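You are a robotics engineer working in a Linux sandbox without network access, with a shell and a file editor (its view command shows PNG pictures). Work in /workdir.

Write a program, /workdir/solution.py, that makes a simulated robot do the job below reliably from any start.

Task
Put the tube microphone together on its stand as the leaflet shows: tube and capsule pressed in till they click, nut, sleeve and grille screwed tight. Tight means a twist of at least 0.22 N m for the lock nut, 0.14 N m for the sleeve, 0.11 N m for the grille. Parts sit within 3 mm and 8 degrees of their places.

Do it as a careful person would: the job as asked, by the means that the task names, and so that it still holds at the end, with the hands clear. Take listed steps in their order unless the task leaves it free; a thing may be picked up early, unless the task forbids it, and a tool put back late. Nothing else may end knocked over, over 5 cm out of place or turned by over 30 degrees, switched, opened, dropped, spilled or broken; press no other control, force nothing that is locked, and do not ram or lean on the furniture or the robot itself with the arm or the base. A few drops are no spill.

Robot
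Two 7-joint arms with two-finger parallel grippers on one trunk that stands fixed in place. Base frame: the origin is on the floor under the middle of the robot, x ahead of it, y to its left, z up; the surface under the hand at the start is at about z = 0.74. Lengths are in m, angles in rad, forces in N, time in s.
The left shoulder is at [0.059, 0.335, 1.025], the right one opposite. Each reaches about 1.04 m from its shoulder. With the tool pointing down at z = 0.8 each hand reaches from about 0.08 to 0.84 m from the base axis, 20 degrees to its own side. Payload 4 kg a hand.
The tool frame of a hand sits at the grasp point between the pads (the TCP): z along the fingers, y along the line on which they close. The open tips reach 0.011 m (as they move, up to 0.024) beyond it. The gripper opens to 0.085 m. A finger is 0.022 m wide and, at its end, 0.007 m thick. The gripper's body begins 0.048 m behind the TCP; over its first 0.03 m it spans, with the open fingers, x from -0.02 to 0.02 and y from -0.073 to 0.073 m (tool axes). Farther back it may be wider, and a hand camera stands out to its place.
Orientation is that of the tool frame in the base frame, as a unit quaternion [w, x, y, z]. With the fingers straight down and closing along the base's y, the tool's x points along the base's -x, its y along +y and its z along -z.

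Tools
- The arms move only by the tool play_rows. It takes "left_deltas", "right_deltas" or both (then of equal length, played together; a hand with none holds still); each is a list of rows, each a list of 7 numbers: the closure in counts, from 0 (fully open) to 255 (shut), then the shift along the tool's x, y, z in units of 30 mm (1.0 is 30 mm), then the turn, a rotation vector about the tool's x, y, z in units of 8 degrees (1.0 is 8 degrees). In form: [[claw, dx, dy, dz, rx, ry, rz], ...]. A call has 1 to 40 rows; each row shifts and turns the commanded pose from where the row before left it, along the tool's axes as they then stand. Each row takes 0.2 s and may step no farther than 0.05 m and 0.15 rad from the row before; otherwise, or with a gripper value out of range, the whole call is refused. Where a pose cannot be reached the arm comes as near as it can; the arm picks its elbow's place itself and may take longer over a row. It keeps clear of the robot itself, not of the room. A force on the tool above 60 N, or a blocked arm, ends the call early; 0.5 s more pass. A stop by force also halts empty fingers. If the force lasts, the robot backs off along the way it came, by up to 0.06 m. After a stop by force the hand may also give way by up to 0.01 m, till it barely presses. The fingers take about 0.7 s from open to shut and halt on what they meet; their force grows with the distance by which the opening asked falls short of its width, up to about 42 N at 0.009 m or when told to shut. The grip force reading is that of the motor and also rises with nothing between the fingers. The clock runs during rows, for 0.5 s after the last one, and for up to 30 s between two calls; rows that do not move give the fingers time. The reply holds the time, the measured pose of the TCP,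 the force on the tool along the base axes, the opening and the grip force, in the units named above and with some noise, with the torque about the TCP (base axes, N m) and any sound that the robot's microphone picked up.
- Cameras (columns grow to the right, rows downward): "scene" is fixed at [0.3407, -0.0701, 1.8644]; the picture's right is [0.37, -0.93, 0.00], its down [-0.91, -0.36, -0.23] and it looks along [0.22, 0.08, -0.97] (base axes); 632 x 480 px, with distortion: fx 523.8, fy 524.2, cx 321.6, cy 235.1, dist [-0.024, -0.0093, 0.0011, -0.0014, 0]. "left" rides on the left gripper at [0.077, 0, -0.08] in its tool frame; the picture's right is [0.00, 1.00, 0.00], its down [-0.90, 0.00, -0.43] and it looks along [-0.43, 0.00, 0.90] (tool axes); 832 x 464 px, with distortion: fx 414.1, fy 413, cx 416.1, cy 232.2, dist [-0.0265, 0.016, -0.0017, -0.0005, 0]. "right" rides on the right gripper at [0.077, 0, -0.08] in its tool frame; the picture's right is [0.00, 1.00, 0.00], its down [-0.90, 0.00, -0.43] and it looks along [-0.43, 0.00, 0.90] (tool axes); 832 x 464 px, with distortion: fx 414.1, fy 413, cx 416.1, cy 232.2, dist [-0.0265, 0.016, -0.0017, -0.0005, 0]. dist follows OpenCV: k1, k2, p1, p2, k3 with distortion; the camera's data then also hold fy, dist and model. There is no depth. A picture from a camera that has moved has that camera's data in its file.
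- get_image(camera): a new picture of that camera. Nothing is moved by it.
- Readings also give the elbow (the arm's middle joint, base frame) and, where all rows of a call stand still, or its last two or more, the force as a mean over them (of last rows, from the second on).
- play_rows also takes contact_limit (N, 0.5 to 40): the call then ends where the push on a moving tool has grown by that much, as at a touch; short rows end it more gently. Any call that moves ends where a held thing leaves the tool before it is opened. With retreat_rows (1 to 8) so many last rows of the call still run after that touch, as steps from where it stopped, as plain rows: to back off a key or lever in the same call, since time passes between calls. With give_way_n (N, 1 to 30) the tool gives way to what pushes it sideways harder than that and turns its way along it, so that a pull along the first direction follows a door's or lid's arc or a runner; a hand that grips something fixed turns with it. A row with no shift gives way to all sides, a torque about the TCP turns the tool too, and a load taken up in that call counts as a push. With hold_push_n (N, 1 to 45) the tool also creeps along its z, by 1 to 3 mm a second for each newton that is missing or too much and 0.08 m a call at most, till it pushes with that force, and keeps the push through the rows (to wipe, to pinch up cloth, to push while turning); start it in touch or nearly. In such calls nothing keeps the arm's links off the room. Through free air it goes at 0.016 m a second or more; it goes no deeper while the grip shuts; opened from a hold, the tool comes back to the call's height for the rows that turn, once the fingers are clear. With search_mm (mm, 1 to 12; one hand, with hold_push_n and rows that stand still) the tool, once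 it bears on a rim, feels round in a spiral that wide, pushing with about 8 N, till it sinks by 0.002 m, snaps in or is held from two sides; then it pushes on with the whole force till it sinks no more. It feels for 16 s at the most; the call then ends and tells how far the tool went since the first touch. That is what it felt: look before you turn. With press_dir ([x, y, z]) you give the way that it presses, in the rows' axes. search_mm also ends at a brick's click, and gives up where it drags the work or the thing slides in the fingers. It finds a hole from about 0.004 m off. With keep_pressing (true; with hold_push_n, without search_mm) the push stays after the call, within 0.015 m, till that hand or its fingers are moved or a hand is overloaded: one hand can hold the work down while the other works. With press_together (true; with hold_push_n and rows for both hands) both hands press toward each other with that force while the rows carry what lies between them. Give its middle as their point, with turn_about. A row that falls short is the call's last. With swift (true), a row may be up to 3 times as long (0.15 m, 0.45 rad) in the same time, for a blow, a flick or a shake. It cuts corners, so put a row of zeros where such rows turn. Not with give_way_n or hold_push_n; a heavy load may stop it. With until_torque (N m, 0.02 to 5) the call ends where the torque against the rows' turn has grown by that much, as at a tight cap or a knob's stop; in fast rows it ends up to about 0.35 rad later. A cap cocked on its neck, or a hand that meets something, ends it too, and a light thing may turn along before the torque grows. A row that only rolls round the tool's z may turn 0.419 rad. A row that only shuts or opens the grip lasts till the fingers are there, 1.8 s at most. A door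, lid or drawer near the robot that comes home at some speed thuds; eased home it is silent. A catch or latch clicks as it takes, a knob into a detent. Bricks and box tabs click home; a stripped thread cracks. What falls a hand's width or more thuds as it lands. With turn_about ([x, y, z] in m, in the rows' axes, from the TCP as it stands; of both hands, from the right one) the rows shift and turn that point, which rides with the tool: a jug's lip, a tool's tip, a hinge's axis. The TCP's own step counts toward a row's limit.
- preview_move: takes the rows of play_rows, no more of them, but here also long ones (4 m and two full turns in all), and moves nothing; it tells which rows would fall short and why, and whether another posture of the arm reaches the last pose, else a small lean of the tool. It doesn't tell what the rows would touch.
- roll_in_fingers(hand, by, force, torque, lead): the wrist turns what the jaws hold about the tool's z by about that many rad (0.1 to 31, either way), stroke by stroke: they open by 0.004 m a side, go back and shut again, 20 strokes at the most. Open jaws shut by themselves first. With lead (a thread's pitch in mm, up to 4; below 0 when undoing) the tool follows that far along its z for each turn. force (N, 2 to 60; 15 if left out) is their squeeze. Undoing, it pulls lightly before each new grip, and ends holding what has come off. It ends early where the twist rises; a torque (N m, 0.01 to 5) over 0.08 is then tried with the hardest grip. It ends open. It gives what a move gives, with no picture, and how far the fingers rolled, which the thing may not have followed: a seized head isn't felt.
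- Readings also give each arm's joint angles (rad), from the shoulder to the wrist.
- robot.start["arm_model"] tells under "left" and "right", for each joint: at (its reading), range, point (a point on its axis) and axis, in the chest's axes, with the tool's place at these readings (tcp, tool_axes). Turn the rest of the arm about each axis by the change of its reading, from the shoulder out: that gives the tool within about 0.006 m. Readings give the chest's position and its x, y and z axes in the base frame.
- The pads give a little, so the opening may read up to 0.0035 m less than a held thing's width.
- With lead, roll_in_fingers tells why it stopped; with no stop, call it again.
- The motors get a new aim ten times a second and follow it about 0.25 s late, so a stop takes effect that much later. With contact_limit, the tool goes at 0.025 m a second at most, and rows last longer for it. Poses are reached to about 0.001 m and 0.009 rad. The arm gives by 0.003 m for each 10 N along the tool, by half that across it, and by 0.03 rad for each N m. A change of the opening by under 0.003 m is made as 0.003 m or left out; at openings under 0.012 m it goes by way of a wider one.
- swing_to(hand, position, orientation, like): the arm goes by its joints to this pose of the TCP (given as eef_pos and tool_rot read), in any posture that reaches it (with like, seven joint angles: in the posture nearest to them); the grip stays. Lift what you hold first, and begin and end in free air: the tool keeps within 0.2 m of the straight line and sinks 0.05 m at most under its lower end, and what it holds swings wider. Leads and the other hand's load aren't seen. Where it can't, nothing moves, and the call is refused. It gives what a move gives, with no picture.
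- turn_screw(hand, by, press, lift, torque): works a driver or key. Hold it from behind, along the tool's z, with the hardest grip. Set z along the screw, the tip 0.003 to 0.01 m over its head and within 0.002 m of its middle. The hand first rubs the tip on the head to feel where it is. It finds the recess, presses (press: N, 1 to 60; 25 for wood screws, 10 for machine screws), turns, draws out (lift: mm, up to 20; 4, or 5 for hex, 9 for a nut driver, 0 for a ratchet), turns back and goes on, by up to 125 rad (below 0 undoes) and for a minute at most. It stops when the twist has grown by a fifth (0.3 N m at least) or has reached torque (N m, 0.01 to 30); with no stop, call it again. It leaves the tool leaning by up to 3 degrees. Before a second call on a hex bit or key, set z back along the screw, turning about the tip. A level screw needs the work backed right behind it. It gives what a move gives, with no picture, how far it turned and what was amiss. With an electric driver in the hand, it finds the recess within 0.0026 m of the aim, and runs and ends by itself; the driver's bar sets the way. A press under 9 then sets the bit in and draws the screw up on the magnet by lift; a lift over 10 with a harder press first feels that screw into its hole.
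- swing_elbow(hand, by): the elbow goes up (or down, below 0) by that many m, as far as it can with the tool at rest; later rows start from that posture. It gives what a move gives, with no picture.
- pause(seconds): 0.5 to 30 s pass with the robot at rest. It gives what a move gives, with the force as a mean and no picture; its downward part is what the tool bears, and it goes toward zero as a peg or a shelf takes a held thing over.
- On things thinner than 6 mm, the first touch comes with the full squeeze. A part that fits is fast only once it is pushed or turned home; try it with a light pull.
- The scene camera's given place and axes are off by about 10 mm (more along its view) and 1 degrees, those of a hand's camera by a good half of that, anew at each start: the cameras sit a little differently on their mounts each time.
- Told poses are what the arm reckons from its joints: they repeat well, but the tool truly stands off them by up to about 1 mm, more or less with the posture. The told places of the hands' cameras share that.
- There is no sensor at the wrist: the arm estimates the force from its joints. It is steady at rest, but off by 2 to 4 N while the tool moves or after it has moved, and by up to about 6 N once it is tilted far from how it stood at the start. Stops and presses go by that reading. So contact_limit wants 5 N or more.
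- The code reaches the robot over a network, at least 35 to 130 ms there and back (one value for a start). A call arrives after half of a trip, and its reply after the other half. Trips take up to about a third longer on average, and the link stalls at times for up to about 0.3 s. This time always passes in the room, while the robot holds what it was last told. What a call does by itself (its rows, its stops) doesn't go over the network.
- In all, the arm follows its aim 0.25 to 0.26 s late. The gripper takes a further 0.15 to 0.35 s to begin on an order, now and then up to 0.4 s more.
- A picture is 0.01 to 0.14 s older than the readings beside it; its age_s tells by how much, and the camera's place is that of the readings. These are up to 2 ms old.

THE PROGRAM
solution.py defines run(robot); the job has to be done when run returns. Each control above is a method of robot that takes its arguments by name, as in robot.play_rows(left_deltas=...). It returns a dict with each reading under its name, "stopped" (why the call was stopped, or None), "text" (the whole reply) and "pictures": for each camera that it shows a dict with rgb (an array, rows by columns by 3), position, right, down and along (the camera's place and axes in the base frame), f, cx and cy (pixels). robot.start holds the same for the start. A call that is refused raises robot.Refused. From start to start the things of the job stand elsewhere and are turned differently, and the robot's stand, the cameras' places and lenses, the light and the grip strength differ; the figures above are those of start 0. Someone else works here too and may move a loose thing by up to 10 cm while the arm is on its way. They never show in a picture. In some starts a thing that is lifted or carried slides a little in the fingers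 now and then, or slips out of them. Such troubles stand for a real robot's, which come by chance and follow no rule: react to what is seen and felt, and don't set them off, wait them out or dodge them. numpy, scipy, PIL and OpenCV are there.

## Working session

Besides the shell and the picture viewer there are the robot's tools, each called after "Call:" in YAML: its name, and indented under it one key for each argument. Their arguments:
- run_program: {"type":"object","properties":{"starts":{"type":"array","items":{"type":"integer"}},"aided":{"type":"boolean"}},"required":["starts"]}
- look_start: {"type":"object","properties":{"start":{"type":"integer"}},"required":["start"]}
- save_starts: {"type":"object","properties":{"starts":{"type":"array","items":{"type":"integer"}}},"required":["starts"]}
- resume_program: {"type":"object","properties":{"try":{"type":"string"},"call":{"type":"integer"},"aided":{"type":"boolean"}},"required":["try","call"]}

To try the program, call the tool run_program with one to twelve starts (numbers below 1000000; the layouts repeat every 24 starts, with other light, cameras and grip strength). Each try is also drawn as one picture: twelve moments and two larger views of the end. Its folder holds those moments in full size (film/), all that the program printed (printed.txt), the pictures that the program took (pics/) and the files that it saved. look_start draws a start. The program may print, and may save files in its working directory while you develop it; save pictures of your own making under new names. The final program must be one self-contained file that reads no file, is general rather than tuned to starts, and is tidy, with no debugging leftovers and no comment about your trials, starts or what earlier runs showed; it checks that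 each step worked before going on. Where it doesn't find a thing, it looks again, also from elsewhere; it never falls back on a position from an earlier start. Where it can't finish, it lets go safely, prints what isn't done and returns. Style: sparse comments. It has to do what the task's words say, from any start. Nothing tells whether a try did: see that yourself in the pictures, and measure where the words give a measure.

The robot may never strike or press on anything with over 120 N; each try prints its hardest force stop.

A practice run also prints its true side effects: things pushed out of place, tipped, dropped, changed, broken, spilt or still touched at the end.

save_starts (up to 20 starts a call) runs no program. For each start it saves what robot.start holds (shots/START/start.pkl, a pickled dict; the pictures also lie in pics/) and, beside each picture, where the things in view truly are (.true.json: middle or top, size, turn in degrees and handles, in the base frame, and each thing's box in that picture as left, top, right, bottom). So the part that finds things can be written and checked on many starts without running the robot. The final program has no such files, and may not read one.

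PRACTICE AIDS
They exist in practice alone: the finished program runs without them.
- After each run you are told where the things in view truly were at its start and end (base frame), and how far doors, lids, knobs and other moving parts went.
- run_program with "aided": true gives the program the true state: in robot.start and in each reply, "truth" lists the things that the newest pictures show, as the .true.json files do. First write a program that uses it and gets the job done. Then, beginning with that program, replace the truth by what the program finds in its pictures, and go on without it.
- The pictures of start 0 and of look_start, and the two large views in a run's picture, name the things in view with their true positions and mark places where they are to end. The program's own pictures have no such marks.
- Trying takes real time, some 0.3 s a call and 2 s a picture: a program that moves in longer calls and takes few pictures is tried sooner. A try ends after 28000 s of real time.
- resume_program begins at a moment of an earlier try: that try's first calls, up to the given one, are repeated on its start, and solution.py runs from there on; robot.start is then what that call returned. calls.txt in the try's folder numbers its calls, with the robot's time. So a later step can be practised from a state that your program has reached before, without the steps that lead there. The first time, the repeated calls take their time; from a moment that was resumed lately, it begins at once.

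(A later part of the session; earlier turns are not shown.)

Call:
run_program:
  starts: [412,414,415,416,417,418]

```text
start 412: the program ran to its end; ended at 1051 s after 358 calls; force stops 0; side effects: none; picture: runs/039_start412/film.png
truly, at the start (base frame, m): stand base middle [0.541, 0.026, 0.768], turned -176.0 degrees; rubber ring middle [0.618, 0.513, 0.745], turned 1.0 degrees; shock mount middle [0.589, 0.364, 0.751], turned 70.0 degrees; microphone body middle [0.796, 0.426, 0.763], turned -152.0 degrees; pop filter middle [0.717, -0.184, 0.851], turned -87.0 degrees; lock nut middle [0.598, 0.26, 0.749], turned -26.0 degrees; vacuum tube middle [0.605, -0.119, 0.75], turned -154.0 degrees; sleeve middle [0.735, 0.145, 0.763], turned -65.0 degrees; capsule middle [0.599, -0.266, 0.752], turned 52.0 degrees; grille middle [0.722, -0.056, 0.763], turned -40.0 degrees; parts holder middle [0.648, -0.187, 0.752], turned -87.0 degrees
truly, at the end (base frame, m): stand base middle [0.542, 0.025, 0.768], turned -176.0 degrees; shock mount middle [0.543, 0.023, 0.787], turned -176.0 degrees; microphone body middle [0.543, 0.038, 0.803], turned 112.0 degrees; pop filter middle [0.536, 0.099, 0.865], turned -176.0 degrees; lock nut middle [0.545, -0.026, 0.797], turned -111.0 degrees; sleeve middle [0.543, 0.038, 0.861], turned 47.0 degrees; grille middle [0.543, 0.038, 0.925], turned -93.0 degrees
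The microphone is assembled.
calls 355 real 1124s

start 414: the program ran to its end; ended at 1144 s after 417 calls; force stops 0; side effects: none; picture: runs/039_start414/film.png
truly, at the start (base frame, m): stand base middle [0.713, 0.056, 0.768], turned -80.0 degrees; rubber ring middle [0.686, 0.353, 0.745], turned -81.0 degrees; shock mount middle [0.577, 0.402, 0.751], turned 8.0 degrees; microphone body middle [0.696, 0.237, 0.763], turned 29.0 degrees; pop filter middle [0.657, -0.14, 0.851], turned -54.0 degrees; lock nut middle [0.483, 0.208, 0.749], turned 173.0 degrees; vacuum tube middle [0.568, 0.108, 0.75], turned -57.0 degrees; sleeve middle [0.452, 0.036, 0.763], turned 17.0 degrees; capsule middle [0.803, -0.091, 0.752], turned -168.0 degrees; grille middle [0.56, -0.012, 0.763], turned 95.0 degrees; parts holder middle [0.6, -0.181, 0.752], turned -54.0 degrees
truly, at the end (base frame, m): stand base middle [0.714, 0.056, 0.768], turned -80.0 degrees; shock mount middle [0.716, 0.056, 0.787], turned -80.0 degrees; microphone body middle [0.701, 0.053, 0.803], turned -8.0 degrees; pop filter middle [0.657, -0.14, 0.851], turned -54.0 degrees; lock nut middle [0.765, 0.065, 0.797], turned -52.0 degrees; sleeve middle [0.701, 0.053, 0.861], turned -144.0 degrees; capsule middle [0.803, -0.091, 0.752], turned -168.0 degrees; grille middle [0.56, -0.012, 0.763], turned 95.0 degrees; microphone leaflet middle [0.934, 0.095, 0.873], turned -90.0 degrees; parts holder middle [0.6, -0.181, 0.752], turned -54.0 degrees
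capsule: no way to grip it; trying again
capsule: no way to grip it; trying again
capsule: no way to grip it; trying again
capsule: no way to grip it; trying again
capsule: no way to grip it; trying again
capsule: no way to grip it; trying again
capsule: no way to grip it; trying again
ABORTED
calls 417 real 1167s

start 415: the program ran to its end; ended at 1272 s after 460 calls; force stops 0; side effects: none; picture: runs/039_start415/film.png
truly, at the start (base frame, m): stand base middle [0.629, 0.072, 0.768], turned -179.0 degrees; rubber ring middle [0.459, 0.184, 0.745], turned -85.0 degrees; shock mount middle [0.646, 0.459, 0.751], turned 128.0 degrees; microphone body middle [0.609, 0.246, 0.763], turned 131.0 degrees; pop filter middle [0.762, -0.103, 0.851], turned -59.0 degrees; lock nut middle [0.483, -0.003, 0.749], turned 144.0 degrees; vacuum tube middle [0.657, -0.111, 0.75], turned -63.0 degrees; sleeve middle [0.507, -0.105, 0.763], turned -117.0 degrees; capsule middle [0.556, -0.173, 0.752], turned -164.0 degrees; grille middle [0.774, 0.062, 0.763], turned 147.0 degrees; parts holder middle [0.702, -0.139, 0.752], turned -59.0 degrees
truly, at the end (base frame, m): stand base middle [0.645, 0.006, 0.768], turned 177.0 degrees; shock mount middle [0.645, 0.003, 0.787], turned 177.0 degrees; microphone body middle [0.647, 0.019, 0.803], turned 115.0 degrees; pop filter middle [0.648, 0.081, 0.865], turned 177.0 degrees; lock nut middle [0.642, -0.046, 0.797], turned 121.0 degrees; sleeve middle [0.647, 0.019, 0.861], turned 81.0 degrees; grille middle [0.647, 0.019, 0.925], turned -148.0 degrees
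The microphone is assembled.
calls 459 real 1325s

start 416: the program ran to its end; ended at 1060 s after 354 calls; force stops 0; side effects: none; picture: runs/039_start416/film.png
truly, at the start (base frame, m): stand base middle [0.525, 0.227, 0.768], turned 90.0 degrees; rubber ring middle [0.738, 0.437, 0.745], turned -31.0 degrees; shock mount middle [0.704, 0.308, 0.751], turned 12.0 degrees; microphone body middle [0.683, 0.172, 0.763], turned 122.0 degrees; pop filter middle [0.79, -0.153, 0.851], turned -86.0 degrees; lock nut middle [0.679, 0.467, 0.749], turned -72.0 degrees; vacuum tube middle [0.503, -0.085, 0.75], turned -117.0 degrees; sleeve middle [0.625, 0.056, 0.763], turned 79.0 degrees; capsule middle [0.527, 0.039, 0.752], turned -178.0 degrees; grille middle [0.68, -0.05, 0.763], turned -42.0 degrees
truly, at the end (base frame, m): stand base middle [0.526, 0.227, 0.768], turned 90.0 degrees; shock mount middle [0.523, 0.227, 0.787], turned 89.0 degrees; microphone body middle [0.54, 0.227, 0.803], turned 91.0 degrees; pop filter middle [0.6, 0.229, 0.865], turned -92.0 degrees; lock nut middle [0.474, 0.228, 0.797], turned -80.0 degrees; sleeve middle [0.54, 0.227, 0.861], turned -130.0 degrees; grille middle [0.54, 0.227, 0.925], turned -96.0 degrees
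nut: it is not where it was; trying again
The microphone is assembled.
calls 353 real 1142s

start 417: the program ran to its end; ended at 999 s after 324 calls; force stops 0; side effects: none; picture: runs/039_start417/film.png
truly, at the start (base frame, m): stand base middle [0.53, 0.069, 0.768], turned -93.0 degrees; rubber ring middle [0.521, 0.305, 0.745], turned 41.0 degrees; shock mount middle [0.707, 0.311, 0.751], turned -88.0 degrees; microphone body middle [0.391, 0.305, 0.763], turned -170.0 degrees; pop filter middle [0.823, -0.187, 0.851], turned -93.0 degrees; lock nut middle [0.515, 0.245, 0.749], turned 96.0 degrees; vacuum tube middle [0.678, -0.077, 0.75], turned -69.0 degrees; sleeve middle [0.699, 0.088, 0.763], turned -159.0 degrees; capsule middle [0.589, -0.274, 0.752], turned 149.0 degrees; grille middle [0.523, -0.124, 0.763], turned 101.0 degrees
truly, at the end (base frame, m): stand base middle [0.53, 0.069, 0.768], turned -94.0 degrees; shock mount middle [0.533, 0.068, 0.787], turned -93.0 degrees; microphone body middle [0.518, 0.069, 0.803], turned 84.0 degrees; pop filter middle [0.456, 0.074, 0.865], turned -94.0 degrees; lock nut middle [0.582, 0.066, 0.797], turned 30.0 degrees; sleeve middle [0.518, 0.069, 0.861], turned 67.0 degrees; grille middle [0.518, 0.069, 0.925], turned -69.0 degrees
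The microphone is assembled.
calls 322 real 1083s

start 418: the program ran to its end; ended at 1123 s after 404 calls; force stops 0; side effects: none; picture: runs/039_start418/film.png
truly, at the start (base frame, m): stand base middle [0.647, 0.102, 0.768], turned -92.0 degrees; rubber ring middle [0.487, 0.388, 0.745], turned -2.0 degrees; shock mount middle [0.43, 0.043, 0.751], turned -108.0 degrees; microphone body middle [0.659, 0.449, 0.763], turned -85.0 degrees; pop filter middle [0.664, -0.189, 0.851], turned -91.0 degrees; lock nut middle [0.641, 0.308, 0.749], turned -84.0 degrees; vacuum tube middle [0.597, -0.278, 0.75], turned 79.0 degrees; sleeve middle [0.686, -0.06, 0.763], turned 82.0 degrees; capsule middle [0.594, -0.074, 0.752], turned -41.0 degrees; grille middle [0.46, -0.1, 0.763], turned 175.0 degrees; parts holder middle [0.594, -0.187, 0.752], turned -91.0 degrees
truly, at the end (base frame, m): stand base middle [0.648, 0.102, 0.768], turned -92.0 degrees; shock mount middle [0.651, 0.102, 0.787], turned -92.0 degrees; microphone body middle [0.636, 0.103, 0.803], turned -151.0 degrees; pop filter middle [0.574, 0.104, 0.865], turned -92.0 degrees; lock nut middle [0.7, 0.1, 0.797], turned -87.0 degrees; sleeve middle [0.636, 0.103, 0.861], turned -132.0 degrees; grille middle [0.636, 0.103, 0.925], turned 87.0 degrees
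ring: the left arm was stopped: stopped (left hand): the held thing left the tool; the commanded pose is now the measured one; trying again
capsule: the fingers did not shut on it; trying again
The microphone is assembled.
calls 402 real 1191s
```

```bash
cd /workdir; awk '/== capsule/{f=1} f' runs/039_start414/log.txt | grep -v "^#" | sed -E 's/ +/ /g' | cut -c1-160 | head -30; grep -E "^  hunt" runs/039_start414/log.txt | head -14
```

```text
 == capsule real 962s
 hunt capsule [787.6 -95.4 751.9] z=[ 0.987 0.16 -0. ] hx=8.7 sup 0.27 col 0.77
 hunt capsule [788.6 -96.2 752. ] z=[ 0.981 0.195 -0. ] hx=12.9 sup 0.30 col 0.95
 RECOVER no way to grip it
 == capsule real 992s
 hunt capsule [788.1 -95.8 752. ] z=[ 0.98 0.199 -0. ] hx=12.2 sup 0.24 col 0.83
 hunt capsule [788.5 -95.9 751.9] z=[ 0.975 0.221 -0. ] hx=8.4 sup 0.29 col 0.93
 RECOVER no way to grip it
 == capsule real 1021s
 hunt capsule [788.2 -95.5 752. ] z=[ 0.984 0.177 -0. ] hx=10.3 sup 0.23 col 0.83
 hunt capsule [788.4 -95.6 751.9] z=[ 0.976 0.216 -0. ] hx=16.7 sup 0.26 col 0.91
 RECOVER no way to grip it
 == capsule real 1050s
 hunt capsule [788.3 -95.4 752. ] z=[ 0.983 0.183 -0. ] hx=11.5 sup 0.26 col 0.82
 hunt capsule [788.4 -95.4 751.9] z=[ 0.98 0.198 -0. ] hx=11.4 sup 0.25 col 0.91
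 RECOVER no way to grip it
 == capsule real 1084s
 hunt capsule [788.5 -95.8 752. ] z=[ 0.982 0.19 -0. ] hx=11.8 sup 0.25 col 0.83
 hunt capsule [788.6 -95.7 751.9] z=[ 0.976 0.219 -0. ] hx=7.2 sup 0.30 col 0.93
 RECOVER no way to grip it
 == capsule real 1113s
 hunt capsule [788.3 -96.1 752. ] z=[ 0.984 0.178 -0. ] hx=11.4 sup 0.24 col 0.83
 hunt capsule [788.5 -95.5 751.9] z=[ 0.98 0.197 -0. ] hx=10.2 sup 0.26 col 0.91
 RECOVER no way to grip it
 == capsule real 1143s
 hunt capsule [788.2 -95.5 752. ] z=[ 0.981 0.191 -0. ] hx=11.6 sup 0.24 col 0.83
 hunt capsule [788.5 -95.7 751.9] z=[ 0.975 0.22 -0. ] hx=14.5 sup 0.26 col 0.91
 RECOVER no way to grip it
 ABORTED
  hunt holder [ 657.1 -141.1  740.3] z=[ 0. -0.  1.] hx=35.8 sup 0.51 col 0.95
  hunt filter [ 655.8 -141.7  744.3] z=[0.008 0.005 1.   ] hx=35.8 sup 0.54 col 0.89
  hunt leaflet [840.3  93.5 740.2] z=[-0.  0.  1.] hx=0.1 sup 0.36 col 0.96
  hunt sleeve [412.1  22.4 763.2] z=[ 0.955  0.295 -0.   ] hx=17.0 sup 0.49 col 0.77
  hunt ring [685.6 351.8 740.2] z=[ 0. -0.  1.] hx=0.0 sup 0.59 col 0.86
  hunt mount [579.3 384.7 740.9] z=[0. 0. 1.] hx=98.3 sup 0.36 col 0.88
  hunt body [695.8 235.8 740.3] z=[0. 0. 1.] hx=0.0 sup 0.29 col 0.82
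  hunt grille [562.7 -41.8 763.3] z=[-0.098  0.995 -0.   ] hx=97.2 sup 0.39 col 0.93
  hunt capsule [789.5 -97.9 752. ] z=[ 0.945  0.326 -0.   ] hx=19.0 sup 0.18 col 0.69
  hunt tube [552.3 131.6 750.9] z=[ 0.533 -0.846 -0.   ] hx=-50.6 sup 0.33 col 0.87
  hunt nut [483.8 206.7 740.2] z=[ 0. -0.  1.] hx=0.0 sup 0.28 col 0.97
  hunt capsule [790.6 -98.7 751.9] z=[ 0.943  0.333 -0.   ] hx=19.5 sup 0.17 col 0.69
  hunt capsule [791.2 -98.  751.9] z=[0.944 0.331 0.   ] hx=-165.7 sup 0.18 col 0.72
  hunt ring [686.4 351.8 740. ] z=[-0.  0.  1.] hx=-0.0 sup 0.57 col 0.94
```

View /workdir/runs/039_start414/film.png

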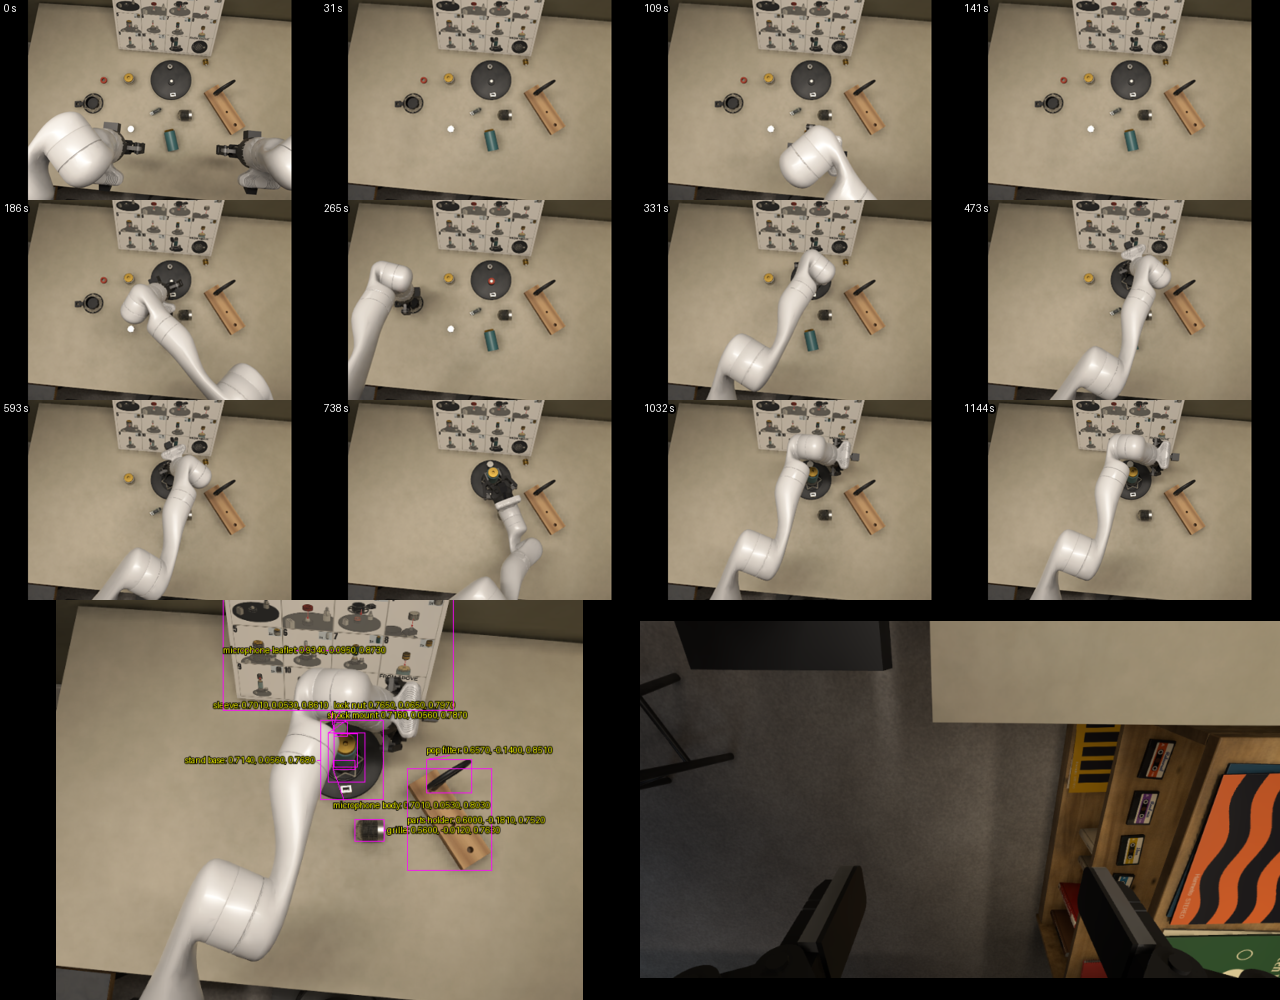

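```bash
cd /workdir; ls; ls runs | tail -20; wc -l src/*; cat src/50_plan.py
```

```text
dev
pics
runs
shots
solution.py
src
start0
tab.py
035_start262
036_start264
037_start336
037_start347
037_start353
037_start355
037_start357
037_start358
038_start347
038_start357
038_start402
038_start405
038_start410
038_start413
039_start412
039_start414
039_start415
039_start416
039_start417
039_start418
   134 src/10_geom.py
   196 src/20_shapes.py
   263 src/30_vision.py
   203 src/35_find.py
   386 src/40_arm.py
   349 src/50_plan.py
   306 src/55_scout.py
   485 src/60_job.py
  2322 total


# ---------------------------------------------------------------- the bench and what the hands can do on it

class Part:
    """How a part is gripped and where it belongs on the base (mm).

    lows: how high over its foot the pads may begin; bite: how far the tips pass its axis;
    sinks: how far it goes into or over the part below; proud: how high it may still stand once it is in.
    """

    def __init__(self, radius, length, lows, bite, x, seat, sinks, proud):
        self.radius, self.length, self.lows, self.bite = radius * MM, length * MM, np.array(lows) * MM, bite * MM
        self.seat, self.sinks, self.proud = frame((x * MM, 0, seat * MM)), sinks * MM, proud * MM
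        self.middle, self.squat = Z * self.length / 2, length <= 2 * radius
        self.lying = frame(Z * self.radius) @ spin(Y, -90 * DEG) @ frame(-self.middle)
        self.flipped = frame(Z * self.length) @ spin(X, np.pi)

    def tool(self, lean, low, bite):
        """The tool's pose in the part's frame; at no lean it points down the part's axis."""
        height = low + bite * abs(np.cos(lean)) + 11 * MM * abs(np.sin(lean))
        return frame(Z * height) @ spin(Y, lean) @ frame(axes=DOWN) @ frame(Z * (bite - fingertip(2 * self.radius)))


PARTS = {
    "ring": Part(14, 10, [2.6], 8, 0, 26, 8, 4),
    "mount": Part(26.5, 25, [12.5], 8, 0, 36, 20, 3.5),
    "nut": Part(14, 18, [3], 9, POST, 48, 8, 10),
    "body": Part(23, 46, [24], 10, 0, 40, 21, 4),
    "tube": Part(10.5, 57, [22, 14, 28], 9, 0, 79.5, 7, 4),
    "sleeve": Part(23, 86, [38, 50, 22], 16, 0, 78, 57, 5.8),
    "capsule": Part(12, 29, [9.5], 9, 0, 158, 6, 3.7),
    "grille": Part(23, 58, [8, 17], 16, 0, 156, 31, 5.8),
    "filter": Part(6, 212, [80, 66], 12, SOCKET, 17, 22, 19),
}
KEYED = {"mount": (0,), "filter": (0, np.pi)}
BEARERS = {"body": "mount", "tube": "body", "sleeve": "body", "capsule": "sleeve", "grille": "sleeve"}
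STAND_OFF, RISE, FILTER_FOOT = 0.08, 0.04, 4 * MM


class Bench:
    """Where the things are: loose ones in the room's frame, fitted ones on the base."""

    def __init__(self):
        self.poses, self.fitted, self.missing = {}, {}, set(SHAPES)

    def note(self, name, pose):
        self.poses[name] = pose
        self.missing.discard(name)

    def shape(self, name, without=None):
        if name != "base":
            return SHAPES[name]
        rig = Shape().join(SHAPES["base"], np.eye(4))
        for part, seat in self.fitted.items():
            if part != without:
                rig.join(SHAPES[part], seat)
        return rig

    def pose(self, name):
        return self.poses["base"] @ self.fitted[name] if name in self.fitted else self.poses[name]

    def levelled(self, name):
        """A loose part's pose; a round one that lies is turned about its axis so that its x axis points up."""
        pose = self.poses[name]
        if stands(pose) or name in KEYED:
            return pose
        side = unit(np.cross(pose[:3, 2], Z))
        return frame(pose[:3, 3], np.array([np.cross(side, pose[:3, 2]), side, pose[:3, 2]]).T)

    def seat(self, name):
        aside = self.fitted[BEARERS[name]][:3, 3] * (1, 1, 0) if BEARERS.get(name) in self.fitted else 0
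        return self.poses["base"] @ shifted(PARTS[name].seat, aside)

    def disc(self):
        """The top of the base's disc: its middle and its radius."""
        return apply(self.poses["base"], (DISC * MM, 0, 16 * MM)), 0.1

    def on_base(self, name):
        middle, reach = self.disc()
        return norm((apply(self.poses[name], PARTS[name].middle) - middle)[:2]) < reach

    def names(self, without):
        return [name for name in [*self.poses, *self.fitted] if name not in without]

    def hulls(self, *without):
        return sum((SHAPES[name].hull.at(self.pose(name)) for name in self.names(without)), Solids())

    def screens(self, *without):
        without = {*without, *self.missing}
        without |= set(self.fitted) if "base" in without else set()
        return sum((SHAPES[name].solids.at(self.pose(name)) for name in self.names(without)), Solids())

    def free_spots(self, name, near):
        """A few roomy places on the table within easy reach."""
        points = table_points(0.03, TABLE)
        points = points[(np.abs(points[:, :2] - (0.5, 0.07)) < (0.15, 0.4)).all(1)]
        room = self.hulls(name).distance(points + 0.02 * Z) - PARTS[name].length / 2
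        worth, spots = np.minimum(room, 0.08) - 0.06 * norm(points - near), []
        for _ in range(3):
            spots.append(points[worth.argmax()])
            worth[norm(points - spots[-1]) < 0.1] = -1
        return spots


def stands(pose):
    return abs(pose[2, 2]) > 0.7


def backed(tools, by):
    return tools @ frame(-Z * by)


def raised(tools, by):
    return frame(Z * by) @ tools


def spins(angles):
    return np.array([spin(Z, angle) for angle in angles])


def clearance(paths, width, solids, floor=TABLE):
    """For each path of tool poses, the least gap of the gripper to the solids; negative if it meets the floor."""
    balls = gripper_balls(width)
    points = spread_over(paths, balls)
    gap, live = np.full(len(paths), -1.0), (points[..., 2] - balls[:, 3]).min((1, 2)) > floor
    if live.any():
        margins = np.where(np.arange(len(balls)) < 24, 0, 2 * MM)
        gap[live] = (solids.distance(points[live]) - balls[:, 3] - margins).min((1, 2))
    return gap


def crowding(gap):
    return np.where(gap > 0.5 * MM, 3 * np.maximum(1 - gap / (10 * MM), 0) ** 2, np.inf)


class Grasp:
    """A way to hold a part: the tool's pose in its frame, the width between the pads and how it is liked."""

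    def __init__(self, tool, width, cost, key):
        self.tool, self.width, self.cost, self.key = tool, width, cost, key


class Move:
    """A tool pose with the opening and the posture in which to go for it."""

    def __init__(self, cost, tool, opening, posture):
        self.cost, self.tool, self.opening, self.posture = cost, tool, opening, posture


class Plan:
    def __init__(self, cost=np.inf, hand=None, grasp=None, pick=None, place=None):
        self.cost, self.hand, self.grasp, self.pick, self.place = cost, hand, grasp, pick, place


def cheapest(options):
    return min(options, key=lambda option: option.cost, default=Plan())


def side_grasps(name, pose):
    """Grasps on the round wall of a part as it rests."""
    part, grasps = PARTS[name], []
    flipped = stands(pose) and pose[2, 2] < 0
    if flipped:
        leans = (45, 60)
    elif stands(pose):
        leans = (75, 85, 60) if name == "filter" else (0, 10, 20, 35, 50, 70)
    else:
        leans = (45, 60, 30, 90, 120, 135) if name in ("ring", "nut", "body") else (75, 90, 60, 45, 105, 120, 135)
    for lean, k, shallow in itertools.product({*leans, *(-a for a in leans)}, range(len(part.lows)), (0, 1)):
        sin, cos = abs(np.sin(lean * DEG)), abs(np.cos(lean * DEG))
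        bite = 5.5 * MM if shallow else part.bite
        if (flipped or not stands(pose)) and not (name == "filter" and shallow):
            bite = min(bite, (part.radius - 2 * MM - 11 * MM * cos) / sin)
        if bite > 3 * MM and not (shallow and bite < 5 * MM):
            tool = part.tool(lean * DEG, part.lows[k], bite)
            cost = 0.8 * abs(abs(lean) - leans[0]) * DEG + 0.4 * k + 0.8 * shallow
            if lean < -40:  # the camera would hang below the hand, and see little of the seat
                cost += 2 if name == "filter" else 0.7
            grasps.append(Grasp(part.flipped @ tool if flipped else tool, 2 * part.radius, cost, (lean, k)))
    return sorted(grasps, key=lambda grasp: grasp.cost)


def end_grasps(name, pose):
    """Grasps on both ends of a lying part, for one that lies too close beside something."""
    part = PARTS[name]
    if stands(pose) or part.length > OPEN - 0.015:
        return []
    across = frame(part.middle) @ spin(Y, 90 * DEG)
    return [Grasp(across @ frame((0, aside * MM, 0), DOWN) @ spin(Z, side * 90 * DEG) @ frame(Z * (bite - fingertip(part.length))),
                  part.length, 1.5 + abs(aside) / 8 + k, ("ends", side))
            for k, bite in enumerate((min(part.radius - 3 * MM, 9 * MM), 4 * MM))
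            for aside, side in itertools.product((0, 3.5, -3.5, 7, -7), (1, -1))]


def rated(hand, paths, cost, solids):
    """Adds the arm's cost to that of the paths; also gives the postures to start them in."""
    postures, live = np.zeros((len(paths), 7)), np.isfinite(cost)
    cost = cost.copy()
    if live.any():
        arm, postures[live] = hand.rate(paths[live], solids)
        cost[live] += arm
    return cost, postures


def rate_reaches(tools, local, name, width, others, gaps):
    """Rates tool poses as places to shut or open the fingers on a part, coming or going along the tool's z."""
    sweeps, own = (np.stack([backed(poses, by) for by in (0, 0.012, 0.03, 0.055, STAND_OFF)], 1) for poses in (tools, local))
    shut = crowding(clearance(np.stack([raised(tools, by) for by in (0, 0.025, 0.05)], 1), width, others) + 2 * MM)
    live = np.isfinite(shut)
    openings = np.minimum(width + np.array(gaps) * MM, OPEN)
    costs = np.full((len(gaps), len(tools)), np.inf)
    for k, opening in enumerate(openings if live.any() else ()):
        gap = np.minimum(clearance(sweeps[live], opening, others),
                         clearance(own[live], opening, SHAPES[name].hull, -np.inf) + 3 * MM)
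        costs[k, live] = crowding(gap) + 0.5 * (1 - gaps[k] / max(gaps)) ** 2
    return np.maximum(costs.min(0), shut), openings[costs.argmin(0)]


def rate_picks(hand, bench, name, grasp, turns):
    """A Move for each turn about the part's axis from which it may be picked up."""
    pose, others = bench.levelled(name), bench.hulls(name) + ROOM
    local = spins(turns) @ grasp.tool
    tools = pose @ local
    cost, openings = rate_reaches(tools, local, name, grasp.width, others, (24, 14, 8))
    cost += 0 if stands(pose) else 2.5 * np.abs(dot(tools[:, :3, 2], pose[:3, 1]))
    paths = np.stack([backed(tools, STAND_OFF), backed(tools, STAND_OFF / 2), tools, raised(tools, 0.05)], 1)
    cost, postures = rated(hand, paths, cost, others)
    return [Move(*row) for row in zip(cost, tools, openings, postures)]


def rate_places(hand, bench, name, grasp, targets, turns, rise):
    """A Move for each target and each turn about the part's axis with which it may be lowered there."""
    others = bench.hulls(name) + ROOM
    local = np.tile(spins(turns) @ grasp.tool, (len(targets), 1, 1))
    tools = np.repeat(targets, len(turns), 0) @ local
    cost, openings = rate_reaches(tools, local, name, grasp.width, others, (14, 8))
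    paths = np.stack([raised(tools, rise), raised(tools, rise / 2), tools, backed(tools, 0.05)], 1)
    live = np.isfinite(cost)
    cost[live] += crowding(clearance(paths[live, :2], grasp.width, others) + 4 * MM)
    cost, postures = rated(hand, paths, cost, others)
    return [Move(*row) for row in zip(cost, tools, openings, postures)]


ROUND = np.arange(24) * 15 * DEG


def plan_transfer(hands, bench, name, dislike):
    """The best way to bring a part from where it rests to its seat."""
    best, turns = Plan(), np.arange(144) * 2.5 * DEG if name == "filter" else ROUND
    for grasp, hand in itertools.product(side_grasps(name, bench.poses[name]), hands):
        cost = grasp.cost + dislike[hand.side, grasp.key]
        if cost + 0.7 > best.cost:
            continue
        picks = rate_picks(hand, bench, name, grasp, turns)
        if cost + cheapest(picks).cost >= best.cost:
            continue
        places = rate_places(hand, bench, name, grasp, [bench.seat(name)], turns, PARTS[name].sinks + RISE)
        if name in KEYED:
            pairs = [(pick, places[(k + round(angle / turns[1])) % len(turns)])
                     for k, pick in enumerate(picks) for angle in KEYED[name]]
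        else:
            pairs = [(cheapest(picks), cheapest(places))]
        best = cheapest([best] + [Plan(cost + a.cost + b.cost, hand, grasp, a, b) for a, b in pairs])
    return best


def rate_lays(hand, bench, name, grasp, near, lift=0.0):
    """The best Move that stands or lays a held part where it is easy to take again, or the filter in its holder."""
    part, moves, others = PARTS[name], [], bench.hulls(name) + ROOM
    if name == "filter" and "holder" in bench.poses:
        moves += rate_places(hand, bench, name, grasp, [raised(bench.poses["holder"], FILTER_FOOT)], KEYED[name], 0.05)
    for rest, usual, possible in ((np.eye(4), part.squat, part.radius > 0.013), (part.lying, not part.squat, name != "mount")):
        if possible:
            targets = np.array([frame(spot) @ turned @ rest for spot in bench.free_spots(name, near) for turned in spins(ROUND[::3])])
            tools = targets @ side_grasps(name, rest)[0].tool
            again = np.min([arm.rate(np.stack([backed(tools, STAND_OFF), tools], 1), others)[0] for arm in (hand, hand.other)], 0)
            for move, more in zip(rate_places(hand, bench, name, grasp, raised(targets, lift), (0, np.pi), 0.05), np.repeat(again, 2)):
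                move.cost += 0.5 * min(more, 6) + (not usual)
                moves.append(move)
    return cheapest(moves)


def plan_shift(hands, bench, name, dislike):
    """The best way to take a part out of an awkward place and put it down where it is easy to grip."""
    pose, best = bench.poses[name], Plan()
    turns = ROUND if stands(pose) else np.r_[-6:7, 18:31] * 7.5 * DEG
    grasps = [] if stands(pose) and name == "filter" else side_grasps(name, pose) + end_grasps(name, pose)
    plans = [Plan(0.3 * grasp.cost + dislike[hand.side, grasp.key], hand, grasp,
                  cheapest(rate_picks(hand, bench, name, grasp, turns))) for grasp in grasps for hand in hands]
    for plan in sorted(plans, key=lambda plan: plan.cost + plan.pick.cost):
        if plan.cost + plan.pick.cost + 0.5 >= best.cost:
            break
        plan.cost += plan.pick.cost + rate_lays(plan.hand, bench, name, plan.grasp, pose[:3, 3]).cost
        best = cheapest([best, plan])
    return best


def plan_push(hands, bench, name):
    """How to push on the top of a seated part with the shut fingers."""
    top, others, plans = raised(bench.seat(name), PARTS[name].length), bench.hulls(name) + ROOM, []
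    for lean, hand in itertools.product((0, 12, -12, 25, -25), hands):
        local = spins(ROUND) @ spin(Y, lean * DEG) @ backed(frame(axes=DOWN), fingertip(0))
        paths = np.stack([raised(top @ local, by) for by in (0.05, 0.025, 0)], 1)
        cost, postures = rated(hand, paths, crowding(clearance(paths, 0, others)), others)
        k = cost.argmin()
        plans.append(Plan(cost[k] + 0.04 * abs(lean), hand, None, Move(cost[k], paths[k, -1], 0, postures[k])))
    return cheapest(plans)


def plan_strokes(hands, bench, name, low, bite):
    """How to turn a part on its seat clockwise: the plan's pick is where a stroke begins, its place how far it goes."""
    part, others, step = PARTS[name], bench.hulls(name) + ROOM, 10 * DEG
    best = Plan()
    for lean, hand in itertools.product((0, 8, -8, 16, -16, 25, -25, 35, -35, 50, -50), hands):
        if 0.8 + 0.03 * abs(lean) > best.cost:
            break
        local = spins(-np.arange(36) * step) @ part.tool(lean * DEG, low, bite)
        tools = bench.seat(name) @ local
        crowd, _ = rate_reaches(tools, local, name, 2 * part.radius, others, (12,))
        q = hand.chain.inverse(np.stack([tools, raised(tools, 0.01), backed(tools, 0.05)], 1))
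        cost = hand.chain.strain(q).max(1) + crowd[:, None]
        q, backed_off, live = q[:, 0], q[:, 2], np.isfinite(cost)
        cost[live] += np.where(hand.arm_gap(hand.chain.forward(q[live])[1], others) > 0.03, 0, np.inf)
        smooth = np.nan_to_num(np.abs(np.roll(q, -1, 0) - q), nan=9).max(2) < 0.45
        worst = cost
        for count in range(1, 29 if lean == 0 else 15):
            worst = np.maximum(np.where(np.roll(smooth, 1 - count, 0), worst, np.inf), np.roll(cost, -count, 0))
            k, branch = np.unravel_index(worst.argmin(), worst.shape)
            total = worst[k, branch] + 3 / (count * step) + 0.03 * abs(lean)
            if total < best.cost:
                start = Move(total, tools[k], 2 * part.radius + 0.012, backed_off[k, branch])
                best = Plan(total, hand, Grasp(local[k], 2 * part.radius, 0, lean), start, count * step)
    return best


def rate_looks(hand, bench, point, distance, tilts, without):
    """Moves that point the hand's camera at a point."""
    tools = []
    for tilt, way in [(t * DEG, w) for t in tilts for w in (ROUND[::2] if t else [0])]:
        tipped = turn(np.array([np.cos(way), np.sin(way), 0]) * tilt)
        tools += [frame(point, tipped @ turn(Z * roll) @ DOWN) @ frame(-Z * distance) @ inv(CAMERA) for roll in ROUND[::2]]
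    tools, solids = np.array(tools), bench.hulls() + ROOM
    cost = crowding(clearance(tools[:, None], OPEN, solids, TABLE + 0.055) / 3 - 5 * MM)
    screens = bench.screens(*without)
    around = point + 0.015 * np.array([X, Y, -X, -Y, Z])
    cost += [2 * screens.hide(around, (tool @ CAMERA)[:3, 3]).mean() if np.isfinite(c) else 0 for tool, c in zip(tools, cost)]
    cost, postures = rated(hand, tools[:, None], cost, solids)
    return [Move(c, tool, OPEN, q) for c, tool, q in zip(cost, tools, postures) if np.isfinite(c)]
```

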